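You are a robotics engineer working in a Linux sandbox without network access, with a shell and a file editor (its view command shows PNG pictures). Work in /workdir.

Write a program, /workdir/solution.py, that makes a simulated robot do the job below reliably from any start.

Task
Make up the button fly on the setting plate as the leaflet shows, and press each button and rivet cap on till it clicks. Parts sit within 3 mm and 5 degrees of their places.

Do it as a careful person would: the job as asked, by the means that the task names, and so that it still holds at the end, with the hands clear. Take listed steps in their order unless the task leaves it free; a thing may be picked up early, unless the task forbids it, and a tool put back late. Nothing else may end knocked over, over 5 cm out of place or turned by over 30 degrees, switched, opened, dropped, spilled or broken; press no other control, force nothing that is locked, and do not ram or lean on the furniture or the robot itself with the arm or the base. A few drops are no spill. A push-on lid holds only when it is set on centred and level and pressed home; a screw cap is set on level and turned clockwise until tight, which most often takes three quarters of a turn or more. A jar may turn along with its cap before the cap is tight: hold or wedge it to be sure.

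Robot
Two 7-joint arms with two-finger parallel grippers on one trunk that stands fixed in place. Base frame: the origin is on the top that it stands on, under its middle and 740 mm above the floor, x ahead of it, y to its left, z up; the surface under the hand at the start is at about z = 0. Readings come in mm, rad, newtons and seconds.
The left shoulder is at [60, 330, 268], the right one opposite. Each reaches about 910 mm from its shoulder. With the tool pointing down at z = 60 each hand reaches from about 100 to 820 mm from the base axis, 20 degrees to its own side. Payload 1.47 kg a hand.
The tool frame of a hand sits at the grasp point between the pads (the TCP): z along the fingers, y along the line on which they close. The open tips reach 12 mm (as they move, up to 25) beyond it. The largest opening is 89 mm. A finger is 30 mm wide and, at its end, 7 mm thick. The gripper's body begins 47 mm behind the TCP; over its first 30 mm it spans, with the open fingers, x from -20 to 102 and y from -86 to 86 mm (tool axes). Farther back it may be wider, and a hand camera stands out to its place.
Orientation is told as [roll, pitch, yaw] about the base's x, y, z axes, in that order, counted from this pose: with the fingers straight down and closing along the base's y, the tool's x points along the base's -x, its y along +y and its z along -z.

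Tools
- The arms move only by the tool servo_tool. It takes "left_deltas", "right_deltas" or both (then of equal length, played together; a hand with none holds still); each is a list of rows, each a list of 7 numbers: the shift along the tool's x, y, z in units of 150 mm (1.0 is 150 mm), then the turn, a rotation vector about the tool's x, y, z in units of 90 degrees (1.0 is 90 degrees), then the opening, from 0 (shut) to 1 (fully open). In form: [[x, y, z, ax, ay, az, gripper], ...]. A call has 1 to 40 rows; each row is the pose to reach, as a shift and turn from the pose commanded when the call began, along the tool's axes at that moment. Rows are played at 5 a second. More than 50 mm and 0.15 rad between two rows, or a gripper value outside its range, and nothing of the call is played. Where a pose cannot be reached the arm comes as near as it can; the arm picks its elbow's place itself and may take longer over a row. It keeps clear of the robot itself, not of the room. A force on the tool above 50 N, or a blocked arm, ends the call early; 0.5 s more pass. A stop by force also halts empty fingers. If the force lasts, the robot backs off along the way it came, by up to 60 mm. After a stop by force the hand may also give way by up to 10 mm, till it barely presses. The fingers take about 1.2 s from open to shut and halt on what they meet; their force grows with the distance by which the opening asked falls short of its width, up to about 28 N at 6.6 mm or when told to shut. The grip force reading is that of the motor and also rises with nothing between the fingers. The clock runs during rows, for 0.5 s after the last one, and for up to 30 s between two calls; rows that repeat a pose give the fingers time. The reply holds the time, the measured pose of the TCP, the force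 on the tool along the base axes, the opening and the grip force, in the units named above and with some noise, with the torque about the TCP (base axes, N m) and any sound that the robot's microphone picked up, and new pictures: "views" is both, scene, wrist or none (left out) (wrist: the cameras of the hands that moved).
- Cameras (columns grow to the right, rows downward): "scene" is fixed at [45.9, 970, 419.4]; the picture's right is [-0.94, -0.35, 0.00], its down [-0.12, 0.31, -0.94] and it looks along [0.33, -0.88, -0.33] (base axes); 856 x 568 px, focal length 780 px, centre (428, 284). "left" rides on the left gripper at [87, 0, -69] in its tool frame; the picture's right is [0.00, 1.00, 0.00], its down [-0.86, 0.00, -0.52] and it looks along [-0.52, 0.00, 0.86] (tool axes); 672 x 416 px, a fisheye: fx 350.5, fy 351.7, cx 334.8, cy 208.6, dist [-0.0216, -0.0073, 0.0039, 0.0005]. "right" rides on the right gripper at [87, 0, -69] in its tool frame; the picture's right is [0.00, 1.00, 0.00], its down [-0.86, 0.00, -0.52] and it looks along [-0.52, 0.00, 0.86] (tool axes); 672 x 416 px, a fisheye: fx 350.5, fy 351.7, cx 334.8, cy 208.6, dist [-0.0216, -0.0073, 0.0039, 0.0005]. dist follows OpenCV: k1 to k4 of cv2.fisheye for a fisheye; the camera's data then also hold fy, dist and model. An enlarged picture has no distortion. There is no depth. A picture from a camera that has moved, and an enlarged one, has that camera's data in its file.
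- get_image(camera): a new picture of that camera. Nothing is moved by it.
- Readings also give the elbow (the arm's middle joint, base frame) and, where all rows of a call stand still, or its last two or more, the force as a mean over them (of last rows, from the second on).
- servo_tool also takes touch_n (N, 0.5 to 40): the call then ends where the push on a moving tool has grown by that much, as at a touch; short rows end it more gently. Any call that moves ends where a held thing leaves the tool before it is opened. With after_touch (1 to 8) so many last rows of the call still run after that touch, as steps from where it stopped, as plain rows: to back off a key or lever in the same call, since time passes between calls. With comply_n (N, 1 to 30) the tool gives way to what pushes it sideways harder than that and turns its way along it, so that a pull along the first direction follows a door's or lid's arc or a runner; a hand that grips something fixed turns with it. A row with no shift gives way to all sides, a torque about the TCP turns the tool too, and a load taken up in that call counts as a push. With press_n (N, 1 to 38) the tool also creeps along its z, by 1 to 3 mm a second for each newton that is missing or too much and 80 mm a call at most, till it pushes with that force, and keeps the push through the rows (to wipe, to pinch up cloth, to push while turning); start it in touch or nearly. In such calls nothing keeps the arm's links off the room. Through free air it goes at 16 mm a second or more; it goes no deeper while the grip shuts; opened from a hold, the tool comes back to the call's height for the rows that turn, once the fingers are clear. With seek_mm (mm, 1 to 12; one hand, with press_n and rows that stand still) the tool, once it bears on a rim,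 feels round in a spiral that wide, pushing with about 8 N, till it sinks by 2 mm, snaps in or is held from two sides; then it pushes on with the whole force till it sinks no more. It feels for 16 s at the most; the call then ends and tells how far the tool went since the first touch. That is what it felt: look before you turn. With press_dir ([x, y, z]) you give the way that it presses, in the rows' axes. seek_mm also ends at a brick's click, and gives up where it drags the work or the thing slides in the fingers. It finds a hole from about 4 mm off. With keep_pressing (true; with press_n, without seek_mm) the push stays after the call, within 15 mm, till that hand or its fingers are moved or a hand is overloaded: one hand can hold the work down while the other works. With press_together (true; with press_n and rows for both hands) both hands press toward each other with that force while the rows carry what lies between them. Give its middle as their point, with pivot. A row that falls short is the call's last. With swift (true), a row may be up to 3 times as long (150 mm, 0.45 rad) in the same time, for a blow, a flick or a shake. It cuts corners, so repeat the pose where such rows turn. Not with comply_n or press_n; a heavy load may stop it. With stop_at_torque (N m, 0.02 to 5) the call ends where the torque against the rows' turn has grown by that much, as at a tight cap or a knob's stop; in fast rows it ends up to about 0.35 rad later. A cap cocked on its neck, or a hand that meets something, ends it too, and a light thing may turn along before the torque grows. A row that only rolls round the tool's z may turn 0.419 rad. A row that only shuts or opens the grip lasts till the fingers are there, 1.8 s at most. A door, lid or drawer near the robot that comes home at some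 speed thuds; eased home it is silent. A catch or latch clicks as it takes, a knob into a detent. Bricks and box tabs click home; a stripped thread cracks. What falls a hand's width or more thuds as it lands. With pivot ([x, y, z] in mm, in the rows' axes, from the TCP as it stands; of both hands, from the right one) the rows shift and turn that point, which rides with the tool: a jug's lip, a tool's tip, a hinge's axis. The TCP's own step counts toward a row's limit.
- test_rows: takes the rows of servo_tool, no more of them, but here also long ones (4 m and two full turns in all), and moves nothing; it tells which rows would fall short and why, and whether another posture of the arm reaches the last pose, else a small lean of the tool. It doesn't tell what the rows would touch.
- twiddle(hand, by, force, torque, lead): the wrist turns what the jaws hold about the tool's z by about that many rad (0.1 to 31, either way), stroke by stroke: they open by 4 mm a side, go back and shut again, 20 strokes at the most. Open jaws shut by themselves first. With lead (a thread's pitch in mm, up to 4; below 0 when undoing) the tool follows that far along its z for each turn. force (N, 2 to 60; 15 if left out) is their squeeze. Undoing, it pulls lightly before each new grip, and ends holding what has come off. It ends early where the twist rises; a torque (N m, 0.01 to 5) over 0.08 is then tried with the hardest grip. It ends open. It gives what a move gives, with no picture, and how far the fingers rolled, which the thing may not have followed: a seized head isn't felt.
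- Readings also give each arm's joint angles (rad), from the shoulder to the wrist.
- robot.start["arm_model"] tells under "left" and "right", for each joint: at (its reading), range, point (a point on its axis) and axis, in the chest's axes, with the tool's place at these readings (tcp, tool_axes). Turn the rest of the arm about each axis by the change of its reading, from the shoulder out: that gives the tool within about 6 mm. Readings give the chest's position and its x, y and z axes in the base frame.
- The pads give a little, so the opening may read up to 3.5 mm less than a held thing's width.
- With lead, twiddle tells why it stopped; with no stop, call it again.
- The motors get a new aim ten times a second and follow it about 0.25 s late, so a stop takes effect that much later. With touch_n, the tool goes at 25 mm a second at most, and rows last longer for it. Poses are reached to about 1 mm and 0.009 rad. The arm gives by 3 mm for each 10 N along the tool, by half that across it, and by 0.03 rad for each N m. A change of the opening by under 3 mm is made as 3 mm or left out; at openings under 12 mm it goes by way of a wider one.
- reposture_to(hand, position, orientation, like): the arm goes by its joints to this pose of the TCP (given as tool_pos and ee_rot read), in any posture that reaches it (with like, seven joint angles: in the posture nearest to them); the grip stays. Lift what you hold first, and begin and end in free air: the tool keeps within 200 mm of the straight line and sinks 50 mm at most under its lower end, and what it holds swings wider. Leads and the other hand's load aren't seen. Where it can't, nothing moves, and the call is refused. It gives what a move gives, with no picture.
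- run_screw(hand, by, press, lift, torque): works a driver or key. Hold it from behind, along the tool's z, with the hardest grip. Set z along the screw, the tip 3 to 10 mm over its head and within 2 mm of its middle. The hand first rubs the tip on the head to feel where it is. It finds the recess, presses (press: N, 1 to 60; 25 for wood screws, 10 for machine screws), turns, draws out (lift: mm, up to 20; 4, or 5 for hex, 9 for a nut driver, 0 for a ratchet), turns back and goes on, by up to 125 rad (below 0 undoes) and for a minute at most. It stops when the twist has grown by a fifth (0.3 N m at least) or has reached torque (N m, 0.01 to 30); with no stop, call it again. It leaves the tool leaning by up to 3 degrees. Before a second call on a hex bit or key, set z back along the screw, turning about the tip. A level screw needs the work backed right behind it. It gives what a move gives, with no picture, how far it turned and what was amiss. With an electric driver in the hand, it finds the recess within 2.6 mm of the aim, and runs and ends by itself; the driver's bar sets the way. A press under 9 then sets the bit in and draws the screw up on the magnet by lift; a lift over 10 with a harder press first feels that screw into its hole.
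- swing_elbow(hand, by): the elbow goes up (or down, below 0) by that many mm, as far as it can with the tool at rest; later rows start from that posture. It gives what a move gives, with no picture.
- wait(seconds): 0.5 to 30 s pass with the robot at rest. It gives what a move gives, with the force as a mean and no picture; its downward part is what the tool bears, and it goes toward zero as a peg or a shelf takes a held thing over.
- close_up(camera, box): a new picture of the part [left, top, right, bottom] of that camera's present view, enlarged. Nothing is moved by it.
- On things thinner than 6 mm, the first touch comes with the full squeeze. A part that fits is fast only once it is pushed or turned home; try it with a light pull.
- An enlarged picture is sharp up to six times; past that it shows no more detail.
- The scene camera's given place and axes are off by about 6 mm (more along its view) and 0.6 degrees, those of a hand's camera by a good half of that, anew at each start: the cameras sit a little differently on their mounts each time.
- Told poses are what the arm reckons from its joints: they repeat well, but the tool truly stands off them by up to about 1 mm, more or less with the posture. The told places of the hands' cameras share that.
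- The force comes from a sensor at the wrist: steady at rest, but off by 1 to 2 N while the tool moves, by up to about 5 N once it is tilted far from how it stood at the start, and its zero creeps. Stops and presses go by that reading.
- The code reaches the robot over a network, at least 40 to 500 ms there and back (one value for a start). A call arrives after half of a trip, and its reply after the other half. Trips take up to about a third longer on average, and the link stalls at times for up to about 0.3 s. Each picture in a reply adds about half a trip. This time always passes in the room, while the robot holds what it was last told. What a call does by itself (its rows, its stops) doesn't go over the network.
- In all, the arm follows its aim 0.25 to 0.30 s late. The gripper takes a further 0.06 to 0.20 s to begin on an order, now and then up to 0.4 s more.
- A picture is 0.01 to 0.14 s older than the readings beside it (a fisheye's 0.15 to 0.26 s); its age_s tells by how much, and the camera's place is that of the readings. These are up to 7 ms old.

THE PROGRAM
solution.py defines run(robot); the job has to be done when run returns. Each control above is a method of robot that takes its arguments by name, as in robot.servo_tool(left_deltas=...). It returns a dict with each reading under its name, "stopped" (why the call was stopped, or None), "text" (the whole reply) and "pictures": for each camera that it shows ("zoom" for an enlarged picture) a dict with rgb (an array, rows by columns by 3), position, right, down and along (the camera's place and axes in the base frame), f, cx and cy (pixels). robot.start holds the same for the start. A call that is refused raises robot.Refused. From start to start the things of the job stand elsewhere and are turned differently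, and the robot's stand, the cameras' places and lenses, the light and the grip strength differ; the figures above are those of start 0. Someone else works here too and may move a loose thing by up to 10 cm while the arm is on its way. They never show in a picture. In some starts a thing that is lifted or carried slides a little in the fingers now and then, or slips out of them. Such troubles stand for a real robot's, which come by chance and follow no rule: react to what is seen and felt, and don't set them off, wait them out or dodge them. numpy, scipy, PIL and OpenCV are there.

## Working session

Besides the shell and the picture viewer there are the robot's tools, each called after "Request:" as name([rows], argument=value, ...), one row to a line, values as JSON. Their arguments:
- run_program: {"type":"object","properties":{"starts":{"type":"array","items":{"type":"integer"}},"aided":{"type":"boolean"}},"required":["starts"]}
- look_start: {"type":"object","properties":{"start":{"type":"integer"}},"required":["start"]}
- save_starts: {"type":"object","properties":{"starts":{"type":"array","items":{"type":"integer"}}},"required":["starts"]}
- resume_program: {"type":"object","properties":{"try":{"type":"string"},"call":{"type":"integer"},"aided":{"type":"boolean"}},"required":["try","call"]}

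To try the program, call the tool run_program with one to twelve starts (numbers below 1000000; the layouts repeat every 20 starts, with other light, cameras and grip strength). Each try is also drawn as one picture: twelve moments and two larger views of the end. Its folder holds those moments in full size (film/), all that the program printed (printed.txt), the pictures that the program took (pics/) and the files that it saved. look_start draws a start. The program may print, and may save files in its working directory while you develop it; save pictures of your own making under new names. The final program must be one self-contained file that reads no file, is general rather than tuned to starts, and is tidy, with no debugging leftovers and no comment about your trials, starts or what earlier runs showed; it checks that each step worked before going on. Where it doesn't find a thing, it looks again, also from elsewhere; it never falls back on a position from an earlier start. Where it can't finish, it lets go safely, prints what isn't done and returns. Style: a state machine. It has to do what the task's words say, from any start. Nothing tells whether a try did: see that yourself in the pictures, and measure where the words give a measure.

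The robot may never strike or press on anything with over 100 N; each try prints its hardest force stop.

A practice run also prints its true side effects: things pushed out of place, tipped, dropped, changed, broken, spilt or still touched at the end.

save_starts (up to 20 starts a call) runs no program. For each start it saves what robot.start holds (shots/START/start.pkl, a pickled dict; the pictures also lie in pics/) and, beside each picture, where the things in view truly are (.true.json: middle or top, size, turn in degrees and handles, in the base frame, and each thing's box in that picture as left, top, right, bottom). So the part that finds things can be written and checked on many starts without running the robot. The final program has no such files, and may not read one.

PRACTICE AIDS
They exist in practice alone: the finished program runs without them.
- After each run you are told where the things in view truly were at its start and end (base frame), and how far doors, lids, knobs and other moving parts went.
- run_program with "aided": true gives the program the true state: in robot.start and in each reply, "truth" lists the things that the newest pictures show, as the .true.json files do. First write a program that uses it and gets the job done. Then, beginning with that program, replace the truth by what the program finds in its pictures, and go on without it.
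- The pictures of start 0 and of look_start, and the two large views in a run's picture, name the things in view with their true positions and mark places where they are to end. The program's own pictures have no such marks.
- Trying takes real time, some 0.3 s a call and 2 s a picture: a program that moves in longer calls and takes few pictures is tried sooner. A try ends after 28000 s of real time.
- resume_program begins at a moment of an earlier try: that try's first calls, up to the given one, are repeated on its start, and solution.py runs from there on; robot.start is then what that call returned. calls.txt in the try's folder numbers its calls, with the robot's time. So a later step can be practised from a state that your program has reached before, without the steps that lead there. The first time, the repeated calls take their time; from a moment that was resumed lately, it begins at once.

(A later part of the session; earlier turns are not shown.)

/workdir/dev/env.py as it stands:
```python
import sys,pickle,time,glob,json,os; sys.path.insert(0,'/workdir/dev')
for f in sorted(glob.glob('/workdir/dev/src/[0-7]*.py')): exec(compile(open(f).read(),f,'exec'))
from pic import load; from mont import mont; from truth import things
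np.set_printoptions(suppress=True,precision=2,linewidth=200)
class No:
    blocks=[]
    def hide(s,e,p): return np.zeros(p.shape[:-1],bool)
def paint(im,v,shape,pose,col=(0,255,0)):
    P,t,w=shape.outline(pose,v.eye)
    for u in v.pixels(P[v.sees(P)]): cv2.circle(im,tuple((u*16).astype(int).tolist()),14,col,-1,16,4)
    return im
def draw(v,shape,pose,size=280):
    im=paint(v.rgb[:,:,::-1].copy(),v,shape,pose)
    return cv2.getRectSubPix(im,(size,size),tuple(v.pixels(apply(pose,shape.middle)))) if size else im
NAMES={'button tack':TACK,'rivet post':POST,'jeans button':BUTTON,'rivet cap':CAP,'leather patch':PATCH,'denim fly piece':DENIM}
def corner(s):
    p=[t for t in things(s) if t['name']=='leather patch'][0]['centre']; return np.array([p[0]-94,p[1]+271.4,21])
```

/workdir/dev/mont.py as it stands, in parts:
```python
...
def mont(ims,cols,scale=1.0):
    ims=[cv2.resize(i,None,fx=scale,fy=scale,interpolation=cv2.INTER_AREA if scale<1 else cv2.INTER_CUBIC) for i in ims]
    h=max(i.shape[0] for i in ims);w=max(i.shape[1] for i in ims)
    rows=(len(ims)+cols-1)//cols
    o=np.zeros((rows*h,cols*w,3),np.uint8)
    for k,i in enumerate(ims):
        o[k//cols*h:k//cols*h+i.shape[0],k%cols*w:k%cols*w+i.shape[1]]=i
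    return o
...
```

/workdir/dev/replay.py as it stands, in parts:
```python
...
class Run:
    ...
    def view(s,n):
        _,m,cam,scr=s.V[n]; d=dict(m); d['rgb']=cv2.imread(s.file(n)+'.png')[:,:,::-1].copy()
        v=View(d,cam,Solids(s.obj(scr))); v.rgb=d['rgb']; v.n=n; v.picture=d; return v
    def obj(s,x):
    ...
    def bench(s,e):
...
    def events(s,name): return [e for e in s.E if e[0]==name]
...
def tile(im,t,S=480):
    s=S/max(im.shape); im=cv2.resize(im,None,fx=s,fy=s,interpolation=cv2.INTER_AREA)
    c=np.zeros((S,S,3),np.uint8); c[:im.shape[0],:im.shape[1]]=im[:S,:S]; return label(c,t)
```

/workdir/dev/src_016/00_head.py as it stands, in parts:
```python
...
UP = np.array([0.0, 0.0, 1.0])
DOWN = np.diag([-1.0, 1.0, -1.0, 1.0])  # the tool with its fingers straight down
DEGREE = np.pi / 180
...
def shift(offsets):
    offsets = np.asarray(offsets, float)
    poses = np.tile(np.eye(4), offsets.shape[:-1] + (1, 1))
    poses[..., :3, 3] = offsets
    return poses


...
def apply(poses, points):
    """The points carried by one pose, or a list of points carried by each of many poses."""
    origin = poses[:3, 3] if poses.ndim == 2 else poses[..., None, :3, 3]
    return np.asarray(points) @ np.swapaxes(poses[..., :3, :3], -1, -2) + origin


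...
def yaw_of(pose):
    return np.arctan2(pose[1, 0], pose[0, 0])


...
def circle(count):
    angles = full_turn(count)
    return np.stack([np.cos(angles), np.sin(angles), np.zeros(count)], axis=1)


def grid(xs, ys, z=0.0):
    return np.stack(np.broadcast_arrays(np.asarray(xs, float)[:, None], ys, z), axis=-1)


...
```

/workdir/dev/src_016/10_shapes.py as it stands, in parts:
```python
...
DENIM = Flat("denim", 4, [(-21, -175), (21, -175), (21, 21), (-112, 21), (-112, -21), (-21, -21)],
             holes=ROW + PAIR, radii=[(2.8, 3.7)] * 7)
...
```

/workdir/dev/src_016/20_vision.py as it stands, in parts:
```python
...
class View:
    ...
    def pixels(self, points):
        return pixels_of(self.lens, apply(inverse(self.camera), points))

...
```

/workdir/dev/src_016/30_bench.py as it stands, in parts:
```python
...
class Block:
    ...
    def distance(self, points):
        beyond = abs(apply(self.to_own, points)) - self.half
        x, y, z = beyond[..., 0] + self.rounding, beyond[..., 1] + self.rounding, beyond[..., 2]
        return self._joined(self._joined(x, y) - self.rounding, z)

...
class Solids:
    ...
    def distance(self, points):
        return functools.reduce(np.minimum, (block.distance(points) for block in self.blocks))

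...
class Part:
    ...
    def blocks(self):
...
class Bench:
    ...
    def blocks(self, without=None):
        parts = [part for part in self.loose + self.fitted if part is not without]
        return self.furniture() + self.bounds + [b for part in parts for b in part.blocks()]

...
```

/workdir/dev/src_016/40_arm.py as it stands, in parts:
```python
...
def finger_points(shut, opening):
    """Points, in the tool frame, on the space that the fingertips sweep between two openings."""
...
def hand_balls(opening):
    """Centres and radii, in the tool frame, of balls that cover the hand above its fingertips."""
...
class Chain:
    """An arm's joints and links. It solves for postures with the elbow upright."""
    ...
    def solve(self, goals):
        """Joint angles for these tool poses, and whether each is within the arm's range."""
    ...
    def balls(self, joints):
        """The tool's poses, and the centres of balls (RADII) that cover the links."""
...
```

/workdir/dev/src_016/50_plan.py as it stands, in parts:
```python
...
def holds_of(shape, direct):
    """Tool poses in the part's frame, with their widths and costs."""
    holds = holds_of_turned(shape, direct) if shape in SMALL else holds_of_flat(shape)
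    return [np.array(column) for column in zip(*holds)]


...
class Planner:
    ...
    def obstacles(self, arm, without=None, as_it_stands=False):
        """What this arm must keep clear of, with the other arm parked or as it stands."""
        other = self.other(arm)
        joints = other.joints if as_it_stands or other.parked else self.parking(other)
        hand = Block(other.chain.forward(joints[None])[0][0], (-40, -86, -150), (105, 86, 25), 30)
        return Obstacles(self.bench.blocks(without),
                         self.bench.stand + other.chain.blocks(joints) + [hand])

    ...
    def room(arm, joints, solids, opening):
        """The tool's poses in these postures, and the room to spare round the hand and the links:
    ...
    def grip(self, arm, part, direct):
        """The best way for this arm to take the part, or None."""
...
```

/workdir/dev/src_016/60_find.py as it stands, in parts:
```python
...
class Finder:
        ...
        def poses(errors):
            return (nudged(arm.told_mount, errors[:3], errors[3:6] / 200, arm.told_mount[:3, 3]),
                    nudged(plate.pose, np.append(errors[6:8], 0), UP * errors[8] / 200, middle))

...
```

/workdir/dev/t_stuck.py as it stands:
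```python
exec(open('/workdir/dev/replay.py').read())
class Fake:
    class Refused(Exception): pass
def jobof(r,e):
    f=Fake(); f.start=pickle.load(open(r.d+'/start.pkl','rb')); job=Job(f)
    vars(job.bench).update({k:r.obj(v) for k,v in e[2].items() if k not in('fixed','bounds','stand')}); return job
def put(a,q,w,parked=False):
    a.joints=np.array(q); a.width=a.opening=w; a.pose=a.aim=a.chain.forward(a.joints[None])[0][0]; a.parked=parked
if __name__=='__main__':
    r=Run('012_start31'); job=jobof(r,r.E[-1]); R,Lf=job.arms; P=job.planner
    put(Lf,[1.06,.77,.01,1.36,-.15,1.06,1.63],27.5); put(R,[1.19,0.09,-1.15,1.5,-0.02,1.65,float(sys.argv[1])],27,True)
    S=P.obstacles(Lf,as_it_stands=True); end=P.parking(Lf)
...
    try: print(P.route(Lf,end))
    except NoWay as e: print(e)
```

```bash
cd /workdir/dev; cat replay.py t_v.py; sed -n 352,384p ../runs/016_start84/log.txt | cut -c1-230; python t_v.py 016_start84:68,69,71,72,74,81
```

```text
exec(open('/workdir/dev/env.py').read())
SH={s.name:s for s in (*SMALL,PLATE,DENIM,PATCH,MAT,LEAFLET,FINGERTIPS)}
def loadall(p):
    out=[]
    with open(p,'rb') as f:
        while True:
            try: out.append(pickle.load(f))
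            except EOFError: return out
class Run:
    def __init__(s,d):
        s.d=d=glob.glob('/workdir/runs/'+d)[0]; s.start=int(d.split('start')[1].split('_')[0]); s.V={v[0]:v for v in loadall(d+'/views.pkl')}; s.E=loadall(d+'/events.pkl')
        s.pics=[(f[:-5],json.load(open(f))) for f in sorted(glob.glob(d+'/pics/*.json')) if 'true' not in f]
    def file(s,n):
        m=s.V[n][1]; key=lambda j:np.r_[j['position'],j['f'],j['cx'],j['cy'],100*np.array(j['along'])]
        return min(s.pics,key=lambda p:abs(key(p[1])-key(m)).sum())[0]
    @functools.lru_cache(maxsize=6)
    def view(s,n):
        _,m,cam,scr=s.V[n]; d=dict(m); d['rgb']=cv2.imread(s.file(n)+'.png')[:,:,::-1].copy()
        v=View(d,cam,Solids(s.obj(scr))); v.rgb=d['rgb']; v.n=n; v.picture=d; return v
    def obj(s,x):
        if isinstance(x,list): return [s.obj(y) for y in x]
        if not isinstance(x,tuple): return x
        k=x[0]
        if k=='View': return s.view(x[1])
        if k=='Shape': return SH[x[1]]
        if k=='Block': b=Block.__new__(Block); b.to_own,b.half,b.rounding=x[1:]; return b
        if k=='Part': p=Part(SH[x[1]],x[2]); p.vn=x[3]; return p
        if k=='Match': return Match(SH[x[1]],*x[2:])
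        if k=='Seat': q=Seat(SH[x[1]],(0,0),0); q.place=x[2]; return q
        if k=='Arm': a=Arm.__new__(Arm); vars(a).update(x[1]); return a
    def bench(s,e):
        b=Bench(np.array([[60,330,268],[60,-330,268.]])); vars(b).update({k:s.obj(v) for k,v in e[2].items() if k not in('fixed','bounds','stand','homes')}); return b
    def events(s,name): return [e for e in s.E if e[0]==name]
    def truth(s,point):
        t=min([t for t in things(s.start) if t['name'] in NAMES],key=lambda t:length((np.array(t['centre'])-point)[:2]))
        return t,length((np.array(t['centre'])-point)[:2])
def short(m): return 'None' if m is None else '%s%s/%.0f s=%.2f e=%.0f'%(m.shape.name,apply(m.pose,m.shape.middle).round(1),tilt_of(m.pose)/DEGREE,m.share,m.evidence)
def label(im,t,y=14): cv2.putText(im,t,(2,y),0,0.45,(0,0,0),3,16); cv2.putText(im,t,(2,y),0,0.45,(0,255,255),1,16); return im
def tile(im,t,S=480):
    s=S/max(im.shape); im=cv2.resize(im,None,fx=s,fy=s,interpolation=cv2.INTER_AREA)
    c=np.zeros((S,S,3),np.uint8); c[:im.shape[0],:im.shape[1]]=im[:S,:S]; return label(c,t)
# usage: t_v.py run:n,n,n ...   draws mat + identified parts in those views
exec(open('/workdir/dev/replay.py').read())
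out=[]
for a in sys.argv[1:]:
    d,ns=a.split(':'); R=Run(d)
    for n in map(int,ns.split(',')):
        v=R.view(n); im=v.rgb[:,:,::-1].copy(); t=''
        for k,e in enumerate(R.E):
            if e[0]=='identify' and e[1][1][-1][1]==n or e[0]=='identify_flat' and e[1][2][1]==n:
                m=R.obj(e[3]); paint(im,v,m.shape,m.pose); t=short(m)
                paint(im,v,MAT,R.bench(R.E[min(k+1,len(R.E)-1)]).mat.pose,(255,0,255))
            if e[0]=='held_in' and e[1][0][1]==n:
                a=R.obj(e[1]); paint(im,v,a[2],a[1].pose@e[3]); t='held'
        out.append(label(tile(im,'%s v%d'%(d,n),S),t,30) if (S:=int(os.environ.get('S',420))) else 0)
cv2.imwrite('/workdir/dev/m1.png',mont(out,min(4,len(out))))
 330.9 CHOOSE real 680
 330.9      _best_grip [[denim[399.07 321.54  27.  ]/0]] -> grip(left denim[399.07 321.54  27.  ]/0 direct=True w=42 cost=5.4 lean=0 inhand=[-57.     0.    18.36] z[-0. -0. -1.]) (0.1s)
 330.9 APPROACH real 680
 342.5         #209 repost right [ 527.2 -304.1  399.4] rot [-0.063, -0.075, -1.271] F [0.3, -0.5, -0.7] w 14.0  q [ 1.19  0.09 -1.15  1.5  -0.01  1.65 -1.83] dq 0.07
 344.7         #210 repost left [444.63 341.09 120.1 ] rot [0.0, 0.002, 1.567] F [-0.1, 0.8, 0.6] w 14.8  q [-0.02 -0.11 -0.01  2.5   0.    0.75 -1.6 ] dq 0.01
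 346.4         #211 servo_ left [444.43 341.19 119.7 ] rot [0.002, 0.002, 1.567] F [-0.2, 1.1, 0.5] w 54.9 
 346.4      identify_flat [denim [399.07 321.54  27.  ] v70] -> denim[399.41 323.05  26.98]/0 s=0.81 e=217 (0.4s)
 346.4      refit [denim[399.07 321.54  27.  ]/0 v70] -> True (0.4s)
 346.4      _best_grip [[denim[399.41 323.05  26.98]/0]] -> grip(left denim[399.41 323.05  26.98]/0 direct=True w=42 cost=0.4 lean=0 inhand=[-57.    -0.    18.36] z[-0. -0. -1.]) (0.1s)
 346.4 PICK real 697
 346.4           aim [444.91 343.06  45.34] [0.0, 0.0, 1.571]
 352.8         #213 servo_ left [445.63 343.09  45.5 ] rot [0.002, 0.002, 1.567] F [0.0, 1.0, 0.9] w 54.9 
 354.9         #214 servo_ left [445.53 343.19  45.4 ] rot [0.002, 0.002, 1.567] F [0.1, 1.0, 0.9] w 42.0 
 356.6         #215 servo_ left [445.03 343.29  73.5 ] rot [0.0, 0.002, 1.567] F [0.4, 0.9, 0.4] w 42.0 
 356.6 CARRY real 717
 358.3         #216 repost left [364.03 123.39  72.9 ] rot [0.002, 0.002, 1.566] F [0.2, 1.0, 0.3] w 42.0  q [ 0.61 -0.05 -0.01  2.6   0.    0.58 -0.98] dq 0.02
 358.3 ALIGN real 723
 360.1         #217 servo_ left [364.93 123.29  91.7 ] rot [0.0, -0.002, 1.574] F [0.4, 1.1, 0.3] w 42.0 
 360.1      held_in [v71 left denim [-56.87  -0.    18.42] z[-0. -0. -1.]] -> [-57.28   0.4   19.01] z[ 0.    -0.012 -1.   ] (1.1s)
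 360.1 LOWER real 730
 360.1           aim [364.49 123.23  64.02] [-0.012, 0.0, 1.566]
 364.0         #219 servo_ left [364.73 122.99  64.  ] rot [-0.009, 0.0, 1.565] F [0.2, 1.1, 0.5] w 42.0 
 364.0           aim [364.49 123.23  60.02] [-0.012, 0.0, 1.566]
 365.1         #220 servo_ left [363.83 124.39  59.5 ] rot [-0.016, 0.0, 1.566] F [0.2, 0.9, 0.3] w 42.0 
 365.1           aim [364.49 123.23  56.02] [-0.012, 0.0, 1.566]
 366.2         #221 servo_ left [365.33 122.49  56.3 ] rot [-0.009, 0.0, 1.567] F [0.3, 1.0, 0.3] w 42.0 
 366.2           aim [364.49 123.23  47.02] [-0.012, 0.0, 1.566]
 369.6         #222 servo_ left [364.33 123.29  47.1 ] rot [-0.009, 0.0, 1.565] F [0.3, 0.9, 0.1] w 42.0 
 370.9         #223 servo_ left [363.93 123.29  47.2 ] rot [-0.016, 0.002, 1.567] F [-0.1, 0.7, 0.8] w 54.9 
 372.7         #224 servo_ left [363.93 123.59  72.2 ] rot [-0.016, 0.002, 1.567] F [0.1, 1.0, 0.3] w 54.9 
 372.7 CHECK real 753
 372.7      is_seated [v72 seat] -> True (0.1s)
 372.7 TICK_OFF real 754
```

View /workdir/dev/m1.png

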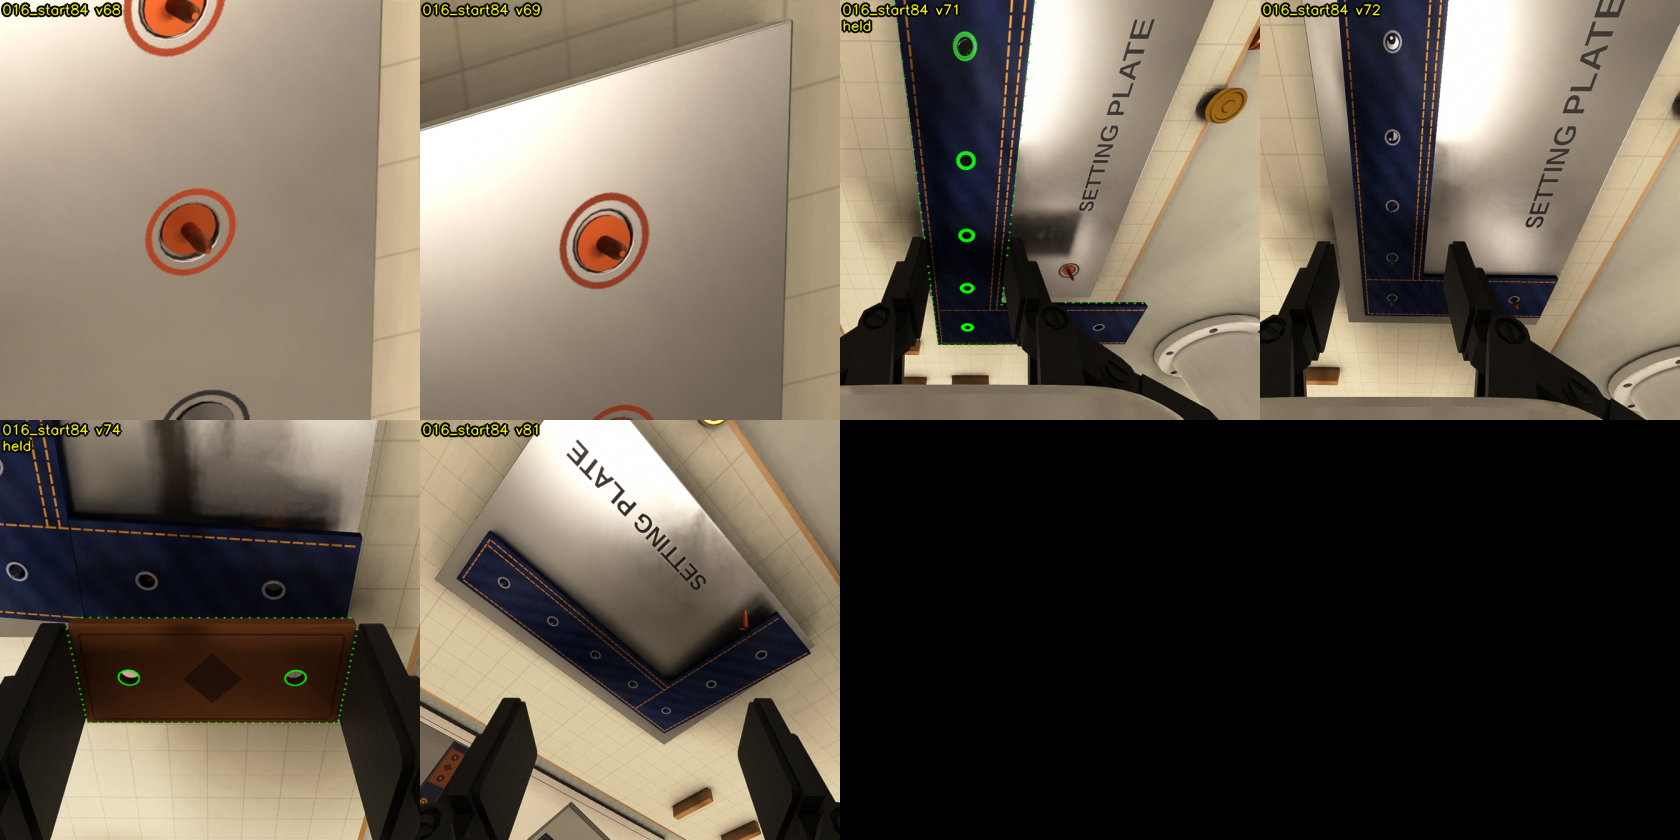

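```bash
cd /workdir/dev; sed -n 385,402p ../runs/016_start84/log.txt | cut -c1-230; cat > /tmp/a.py <<'EOF'
exec(open('/workdir/dev/replay.py').read())
R=Run('016_start84')
out=[]
for n,box in ((72,(0.1,0.5,0.8,0.85)),(74,(0,0.1,1,0.6)),(82,(0,0,1,1)),(91,(0,0,1,1))):
    im=R.view(n).rgb[:,:,::-1]; h,w=im.shape[:2]; print(h,w)
    out.append(tile(im[int(box[1]*h):int(box[3]*h),int(box[0]*w):int(box[2]*w)].copy(),'v%d'%n,760))
cv2.imwrite('/workdir/dev/m1.png',mont(out,2))
EOF
python /tmp/a.py
```

```text
 372.7 CHOOSE real 754
 372.7      _best_grip [[leather patch[459.96 -89.82  24.  ]/0]] -> grip(left leather patch[459.96 -89.82  24.  ]/0 direct=True w=68 cost=1.7 lean=0 inhand=[ 0.    0.   14.53] z[ 0.  0. -1.]) (0.1s)
 372.7 APPROACH real 754
 375.9         #226 repost left [460.03 -90.21 119.7 ] rot [0.0, -0.003, -0.002] F [0.2, 0.9, 0.7] w 54.9  q [ 0.83  0.48 -0.02  1.72  0.01  0.94 -2.33] dq 0.02
 377.4         #227 servo_ left [460.23 -90.01 119.9 ] rot [-0.002, -0.003, 0.0] F [0.2, 1.2, 0.7] w 80.9 
 377.4      identify_flat [leather patch [459.96 -89.82  24.  ] v73] -> leather patch[459.51 -89.75  23.99]/0 s=0.82 e=31 (0.4s)
 377.4      refit [leather patch[459.96 -89.82  24.  ]/0 v73] -> True (0.4s)
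 377.4      _best_grip [[leather patch[459.51 -89.75  23.99]/0]] -> grip(left leather patch[459.51 -89.75  23.99]/0 direct=True w=68 cost=1.6 lean=0 inhand=[ 0.    0.   14.53] z[-0.  0. -1.]) (0.2s)
 377.4 PICK real 760
 377.4           aim [459.51 -89.75  38.52] [0.0, 0.0, 0.002]
 383.8         #229 servo_ left [459.33 -89.61  39.  ] rot [-0.002, -0.003, 0.0] F [0.1, 1.2, 0.5] w 80.9 
 385.8         #230 servo_ left [459.43 -89.61  39.1 ] rot [0.0, 0.005, 0.0] F [0.4, 0.8, 0.9] w 68.0 
 387.6         #231 servo_ left [459.13 -89.41  68.4 ] rot [0.0, 0.005, 0.0] F [0.2, 1.0, 0.2] w 68.0 
 387.6 CARRY real 779
 390.1         #232 repost left [298.13 180.39  68.5 ] rot [-0.003, -0.003, 1.574] F [0.3, 1.2, 0.7] w 68.0  q [ 0.58 -0.33 -0.02  2.9  -0.02  0.56 -0.99] dq 0.02
 390.1 ALIGN real 785
 391.8         #233 servo_ left [298.33 180.59  91.2 ] rot [-0.002, -0.003, 1.572] F [0.2, 0.8, 0.4] w 68.0 
 391.8      held_in [v74 left leather patch [-0.08  0.   15.11] z[-0.  0. -1.]] -> [-0.12 -0.03 15.19] z[-0.02  -0.001 -1.   ] (0.4s)
672 672
672 672
672 672
672 672
```

View /workdir/dev/m1.png

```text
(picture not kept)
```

```bash
cd /workdir/dev; grep -n -E "is_seated|identify_flat \[denim|_best_grip \[\[denim|SETBACK|identify \[" ../runs/016_start84/log.txt | awk -F: '$1>490' | cut -c1-250 | head -40
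```

```text
499: 476.5      is_seated [v81 seat] -> False (0.1s)
502: 481.0      is_seated [v82 seat] -> True (0.1s)
603: 566.5   SETBACK lower the leather patch stops 9.6 mm above its seat
618: 583.8      is_seated [v91 seat] -> True (0.1s)
719: 673.0   SETBACK lower the leather patch stops 7.8 mm above its seat
734: 689.8      is_seated [v100 seat] -> False (0.1s)
737: 694.1      is_seated [v101 seat] -> True (0.1s)
844: 789.6   SETBACK lower the leather patch stops 7.9 mm above its seat
859: 806.8      is_seated [v111 seat] -> False (0.1s)
862: 811.3      is_seated [v112 seat] -> False (0.1s)
867: 814.4      is_seated [v113 seat] -> None (0.5s)
871: 820.0      is_seated [v120 seat] -> None (0.5s)
873: 820.0      is_seated [v114 seat] -> None (0.5s)
877: 824.1      is_seated [v121 seat] -> None (0.5s)
879: 824.1      is_seated [v115 seat] -> None (0.5s)
883: 828.1      is_seated [v122 seat] -> None (0.5s)
885: 828.1      is_seated [v116 seat] -> None (0.5s)
889: 832.8      is_seated [v123 seat] -> None (0.5s)
891: 832.8      is_seated [v117 seat] -> None (0.5s)
895: 839.1      is_seated [v124 seat] -> None (0.5s)
897: 839.1      is_seated [v118 seat] -> None (0.5s)
901: 844.0      is_seated [v125 seat] -> None (0.5s)
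903: 844.0      is_seated [v119 seat] -> None (0.5s)
907: 847.8      is_seated [v126 seat] -> None (0.5s)
910: 847.8      _best_grip [[denim[319.26 103.39  25.  ]/0]] -> grip(left denim[319.26 103.39  25.  ]/0 direct=True w=42 cost=8.7 lean=0 inhand=[-57.     0.    20.16] z[ 0.  0. -1.]) (0.1s)
914: 852.1      identify_flat [denim [319.26 103.39  25.  ] v127] -> denim[320.24 102.77  31.51]/6 s=0.78 e=226 (0.5s)
916: 852.1      _best_grip [[denim[320.24 102.77  31.51]/6]] -> None (0.1s)
917: 852.1   SETBACK approach there is no way to take the denim
925: 857.9      is_seated [v128 seat] -> None (1.0s)
929: 864.0      is_seated [v135 seat] -> None (1.0s)
931: 864.0      is_seated [v129 seat] -> None (1.1s)
935: 868.9      is_seated [v136 seat] -> None (1.1s)
937: 868.9      is_seated [v130 seat] -> None (0.9s)
941: 873.8      is_seated [v137 seat] -> None (1.1s)
943: 873.8      is_seated [v131 seat] -> None (0.9s)
947: 878.5      is_seated [v138 seat] -> None (1.1s)
949: 878.5      is_seated [v132 seat] -> None (0.8s)
953: 883.1      is_seated [v139 seat] -> None (0.9s)
955: 883.1      is_seated [v133 seat] -> None (1.0s)
959: 888.3      is_seated [v140 seat] -> None (1.0s)
```

```bash
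cd /workdir/dev; cat > /tmp/a.py <<'EOF'
exec(open('/workdir/dev/replay.py').read())
for d in sorted(glob.glob('/workdir/runs/01[456]_*')):
    R=Run(os.path.basename(d)); b=R.bench(R.E[-1]); p=b.plate.pose[:3,3]
    if b.leaflet: print(os.path.basename(d),(b.leaflet.middle-p).round(0),round(yaw_of(b.leaflet.pose)/DEGREE,1), p.round(0))
EOF
python /tmp/a.py
```

```text
014_start32 [263. -30. 111.] 2.8 [315. 230.  21.]
014_start37 [247. -70. 111.] -1.6 [315. 230.  21.]
014_start42 [ 247. -109.  111.] 0.8 [315. 231.  21.]
014_start45 [ 243. -110.  111.] 1.0 [315. 180.  21.]
014_start46 [254. -88. 111.] -1.7 [316. 230.  21.]
014_start47 [253. -76. 111.] -0.3 [315. 230.  21.]
014_start48 [251. -46. 111.] -1.5 [315. 131.  21.]
014_start49 [260.  12. 111.] 1.0 [364. 180.  21.]
014_start50 [255. -23. 111.] -0.1 [366. 180.  21.]
014_start53 [ 245. -106.  111.] 0.7 [365. 230.  21.]
014_start54 [240. -44. 111.] -0.0 [316. 181.  21.]
014_start60 [248. -71. 111.] -0.2 [315. 231.  21.]
015_start32 [254. -38. 111.] 2.1 [315. 230.  21.]
015_start37 [247. -70. 111.] -1.7 [315. 230.  21.]
015_start42 [ 248. -114.  111.] 0.6 [315. 231.  21.]
015_start61 [ 246. -147.  111.] -0.4 [365. 181.  21.]
015_start63 [239. -63. 111.] -1.0 [314. 180.  21.]
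015_start64 [243. -27. 111.] 0.0 [365. 180.  21.]
015_start67 [252. -75. 111.] -0.4 [314. 229.  21.]
015_start70 [254. -24. 111.] -0.2 [365. 180.  21.]
015_start71 [241.   8. 111.] -0.3 [365. 180.  21.]
015_start74 [239. -42. 111.] 0.2 [314. 181.  21.]
015_start75 [254. -49. 111.] 1.5 [365. 180.  21.]
015_start79 [246. -86. 111.] -1.3 [315. 230.  21.]
016_start80 [248. -71. 111.] -0.0 [315. 230.  21.]
016_start81 [ 248. -148.  111.] -0.1 [365. 180.  21.]
016_start82 [ 244. -111.  111.] 0.8 [315. 230.  21.]
016_start83 [239. -65. 111.] -0.9 [315. 180.  21.]
016_start84 [243. -27. 111.] 0.1 [365. 181.  21.]
016_start85 [ 243. -112.  111.] 1.1 [315. 180.  21.]
016_start86 [253. -86. 111.] -1.6 [315. 230.  21.]
016_start87 [252. -76. 111.] -0.1 [315. 230.  21.]
016_start88 [250. -47. 111.] -1.7 [315. 130.  21.]
016_start89 [260.  13. 111.] 0.9 [365. 180.  21.]
016_start90 [254. -24. 111.] -0.0 [365. 180.  21.]
016_start91 [241.   8. 111.] -0.2 [365. 180.  21.]
```

```bash
cd /workdir/dev; cat > /tmp/a.py <<'EOF'
exec(open('/workdir/dev/replay.py').read())
out=[]
for d,n in (('016_start80',574),('016_start86',80),('016_start86',84)):
    R=Run(d); v=R.view(n); im=cv2.resize(v.rgb[:,:,::-1],None,fx=1.3,fy=1.3)
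    for x,c in ((700,(0,0,255)),(680,(0,255,0))):
        for p in v.pixels(grid([x],np.arange(-200,700,10))[0])*1.3: cv2.circle(im,tuple(p.astype(int).tolist()),1,c,-1)
    out.append(im)
s=cv2.imread(sorted(glob.glob('/workdir/shots/0/pics/*scene.png'))[0]); out.append(cv2.resize(s,out[0].shape[1::-1]))
cv2.imwrite('/workdir/dev/m1.png',mont(out,2))
EOF
python /tmp/a.py; cat t_wall.py | head -30
```

```text
exec(open('/workdir/dev/t_stuck.py').read().split("if __name__")[0])
import re
r=Run('014_start37'); job=jobof(r,r.E[-1]); R,Lf=job.arms
q=np.array([0.41,-0.35,-0.24,2.17,0.06,1.36,-1.06]); b=R.chain.balls(q[None])[1][0]; print(np.c_[b,b[:,1]-Chain.RADII,b[:,0]-Chain.RADII].round()[3:11])
f=lambda s:np.array([float(x) for x in re.findall(r'-?\d+\.?\d*',s)])
D=[];W=[]
for d in sorted(glob.glob('/workdir/runs/01[0234]*')):
    for l in open(d+'/log.txt'):
        if ' repost ' in l and ' q [' in l and 'stopped' not in l:
            v=f(l.split(' q [')[1]); D.append(v)
            if ' right ' in l:
                b=R.chain.balls(v[None,:7])[1][0]; W.append(((b[:,1]-Chain.RADII).min(),(b[:,0]-Chain.RADII).min(),d[-11:],v))
D=np.array(D)
for lo,hi in ((-2,-.3),(-.3,-.15),(-.15,-.05),(-.05,.05),(.05,.15),(.15,.3),(.3,2)):
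    m=(D[:,1]>=lo)&(D[:,1]<hi); print(lo,hi,m.sum(),np.quantile(D[m,7],[.5,.9,.99,1]))
for w in sorted(W,key=lambda w:w[0])[:5]+sorted(W,key=lambda w:w[1])[:3]: print('%.0f %.0f'%w[:2],*w[2:])
```

View /workdir/dev/m1.png

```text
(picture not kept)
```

```bash
cd /workdir/dev; sed -n 1,14p t_stuck.py; cat > /tmp/a.py <<'EOF'
exec(open('/workdir/dev/t_stuck.py').read().split("if __name__")[0])
for d,p,r,w,q in (('016_start80',(657.81,405.59,177.6),(0.037,-0.468,-1.04),14.8,[-0.26,0.38,0,1.77,0.57,0.9,1.51]),('016_start80',(649.51,464.69,217),(0.03,-0.609,-1.321),14.8,[-0.42,0.52,-0.02,1.45,0.64,1.33,1.18]),('016_start86',(664.12,378.65,292.3),(0.044,-0.611,-1.049),0,[-0.25,0.27,-0.03,1.65,0.66,1.15,1.6])):
    R=Run(d); job=jobof(R,R.E[-1]); A=job.arms[1]
    P=shift(p); P[:3,:3]=Rotation.from_euler('xyz',r).as_matrix()@DOWN[:3,:3]
    c,rad=hand_balls(w); c=apply(P,c); L=Solids(job.bench.leaflet.blocks())
    b=A.chain.balls(np.array([q]))[1][0]
    print(d,'hand max x',(c[:,0]+rad).max().round(),(c[:,0]+rad).argmax(),'leaflet',(L.distance(c)-rad).min().round(),(L.distance(c)-rad).argmin(),'tips',L.distance(apply(P,finger_points(w,w))).min().round(),apply(P,finger_points(w,w))[:,0].max().round(),'links',(b[:,0]+Chain.RADII).max().round(),(L.distance(b)-Chain.RADII).min().round())
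EOF
python /tmp/a.py; grep -E "identify \[\[3[3-7][0-9]\.[0-9 ]* +-1[2-6][0-9]\.|identify \[\[ 3[3-7][0-9]\.[0-9 ]* +-1[2-6][0-9]\." ../runs/016_start80/log.txt | cut -c1-200 | head -30; grep -c _new_spots ../runs/016_start80/log.txt;  grep _new_spots ../runs/016_start80/log.txt | grep -oE "\[v[0-9]+|\[ ?3[3-7][0-9]\.[0-9 ]* +-1[2-6][0-9]\.[0-9]*" | grep -B1 -- "-1" | tr '\n' ' '
```

```text
exec(open('/workdir/dev/replay.py').read())
class Fake:
    class Refused(Exception): pass
def jobof(r,e):
    f=Fake(); f.start=pickle.load(open(r.d+'/start.pkl','rb')); job=Job(f)
    vars(job.bench).update({k:r.obj(v) for k,v in e[2].items() if k not in('fixed','bounds','stand')}); return job
def put(a,q,w,parked=False):
    a.joints=np.array(q); a.width=a.opening=w; a.pose=a.aim=a.chain.forward(a.joints[None])[0][0]; a.parked=parked
if __name__=='__main__':
    r=Run('012_start31'); job=jobof(r,r.E[-1]); R,Lf=job.arms; P=job.planner
    put(Lf,[1.06,.77,.01,1.36,-.15,1.06,1.63],27.5); put(R,[1.19,0.09,-1.15,1.5,-0.02,1.65,float(sys.argv[1])],27,True)
    S=P.obstacles(Lf,as_it_stands=True); end=P.parking(Lf)
    t,room,_=P.room(Lf,np.linspace(Lf.joints,end,15),S,27.5); print(np.c_[t[:,:3,3],room].round())
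    try: print(P.route(Lf,end))
016_start80 hand max x 692.0 9 leaflet 17.0 8 tips 57.0 683.0 links 659.0 67.0
016_start80 hand max x 692.0 11 leaflet 79.0 2 tips 73.0 671.0 links 666.0 151.0
016_start86 hand max x 691.0 11 leaflet 32.0 0 tips 21.0 684.0 links 653.0 143.0
  85.4      identify [[ 368.19 -149.64   14.  ] [v31] brass] -> button[ 368.04 -146.     14.3 ]/0 s=0.72 e=63 (2.7s)
 700.3      identify [[ 372.52 -169.6     6.02] [v241] steel] -> tack[ 368.04 -171.07   12.18]/119 s=0.54 e=2 (0.7s)
1002.0      identify [[ 356.92 -145.72   14.  ] [v368] brass] -> button[ 365.05 -143.9    15.59]/171 s=0.91 e=24 (0.4s)
1609.3      identify [[ 354.76 -147.23   14.  ] [v593] steel] -> tack[ 362.78 -149.09   13.56]/136 s=0.47 e=3 (0.2s)
1845.6      identify [[ 356.61 -147.19   14.  ] [v696] brass] -> button[ 365.07 -145.9    15.92]/55 s=0.81 e=34 (0.4s)
182
[v30 [ 368.19 -149.64 -- [v367 [ 356.92 -145.72 -- [v592 [ 354.76 -147.23 -- [v695 [ 356.61 -147.19 -- [v808 [ 358.64 -142.25 
```

```bash
cd /workdir/dev
python t_v.py 016_start80:367,368,593,696 ; cat > /tmp/a.py <<'EOF'
exec(open('/workdir/dev/t_stuck.py').read().split("if __name__")[0])
R=Run('016_start84'); e=[e for e in R.events('_best_grip') if e[1][0][0][1]=='denim'][3]; job=jobof(R,e); part=R.obj(e[1][0][0]); print(part.pose)
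part=[p for p in job.bench.loose if p.shape is DENIM][0]
P=job.planner
for arm in job.arms:
    holds,w,c=holds_of(DENIM,True); poses=part.pose@holds; S=P.obstacles(arm,part)
    for back in (0,70):
        q,ok=arm.chain.solve(poses@shift(-back*UP)); room=P.room(arm,q,S,55)[1]
        print(arm.side,back); print(np.c_[q,ok,room][::3].round(2))
    f=finger_points(42,55); f=np.vstack([f,f[::3]-14*UP]); print(S.distance(apply(poses,f)).min(axis=1).round(1))
    print(P.grip(arm,part,True))
EOF
python /tmp/a.py
```

```text
[[  0.99   0.02   0.11 366.68]
 [ -0.02   1.    -0.   179.05]
 [ -0.11  -0.     0.99  26.57]
 [  0.     0.     0.     1.  ]]
right 0
[[ 0.94  0.54  0.    1.85  0.12  0.82 -0.7   1.   13.74]
 [ 0.94  0.54  0.    1.85  0.12  0.82  2.45  1.   13.73]
 [ 0.96  0.57  0.    1.8   0.12  0.84 -0.68  1.   13.77]
 [ 0.96  0.57  0.    1.8   0.12  0.84  2.46  1.   13.76]
 [ 0.93  0.5   0.    1.92  0.12  0.79 -0.72  1.   13.7 ]
 [ 0.93  0.5   0.    1.92  0.12  0.79  2.42  1.   13.69]
 [ 0.88  0.4   0.    2.07  0.12  0.74 -0.78  1.   13.61]
 [ 0.88  0.4   0.    2.07  0.12  0.74  2.37  1.   13.61]]
right 70
[[ 0.93  0.44  0.    1.79  0.11  0.98 -0.69  1.   83.67]
 [ 0.93  0.44  0.    1.79  0.11  0.98  2.46  1.   83.71]
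 [ 0.94  0.47  0.    1.74  0.11  1.   -0.67  1.   83.03]
 [ 0.94  0.47  0.    1.74  0.11  1.    2.47  1.   83.09]
 [ 0.91  0.39  0.    1.86  0.11  0.96 -0.71  1.   83.42]
 [ 0.91  0.39  0.    1.86  0.11  0.96  2.43  1.   83.47]
 [ 0.86  0.29  0.    2.01  0.1   0.92 -0.76  1.   83.37]
 [ 0.86  0.29  0.    2.01  0.1   0.92  2.38  1.   83.37]]
[-2.6 -1.6 -0.8 -2.6 -1.6 -0.8 -2.6 -1.6 -0.8 -2.6 -1.6 -0.8 -2.6 -1.6 -0.8 -2.6 -1.6 -0.8 -2.6 -1.6 -0.8 -2.6 -1.6 -0.8]
None
left 0
[[ 0.57  0.09  0.    2.52  0.1   0.62  2.04  1.   13.74]
 [ 0.57  0.09  0.    2.52  0.1   0.62 -1.1   1.   13.74]
 [ 0.55  0.08  0.    2.54  0.1   0.62  2.02  1.   13.77]
 [ 0.55  0.08  0.    2.54  0.1   0.62 -1.12  1.   13.77]
 [ 0.61  0.12  0.    2.49  0.1   0.63  2.08  1.   13.69]
 [ 0.61  0.12  0.    2.49  0.1   0.63 -1.06  1.   13.7 ]
 [ 0.7   0.19  0.    2.39  0.11  0.65  2.16  1.   13.61]
 [ 0.7   0.19  0.    2.39  0.11  0.65 -0.98  1.   13.61]]
left 70
[[ 0.56 -0.06  0.    2.45  0.07  0.85  2.06  1.   83.67]
 [ 0.56 -0.06  0.    2.45  0.07  0.85 -1.08  1.   83.65]
 [ 0.53 -0.08  0.    2.47  0.07  0.85  2.04  1.   83.04]
 [ 0.53 -0.08  0.    2.47  0.07  0.85 -1.11  1.   83.02]
 [ 0.6  -0.03  0.    2.42  0.08  0.85  2.1   1.   83.43]
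 [ 0.6  -0.03  0.    2.42  0.08  0.85 -1.04  1.   83.41]
 [ 0.68  0.05  0.    2.32  0.09  0.86  2.18  1.   83.39]
 [ 0.68  0.05  0.    2.32  0.09  0.86 -0.97  1.   83.36]]
[-2.6 -1.6 -0.8 -2.6 -1.6 -0.8 -2.6 -1.6 -0.8 -2.6 -1.6 -0.8 -2.6 -1.6 -0.8 -2.6 -1.6 -0.8 -2.6 -1.6 -0.8 -2.6 -1.6 -0.8]
None
```

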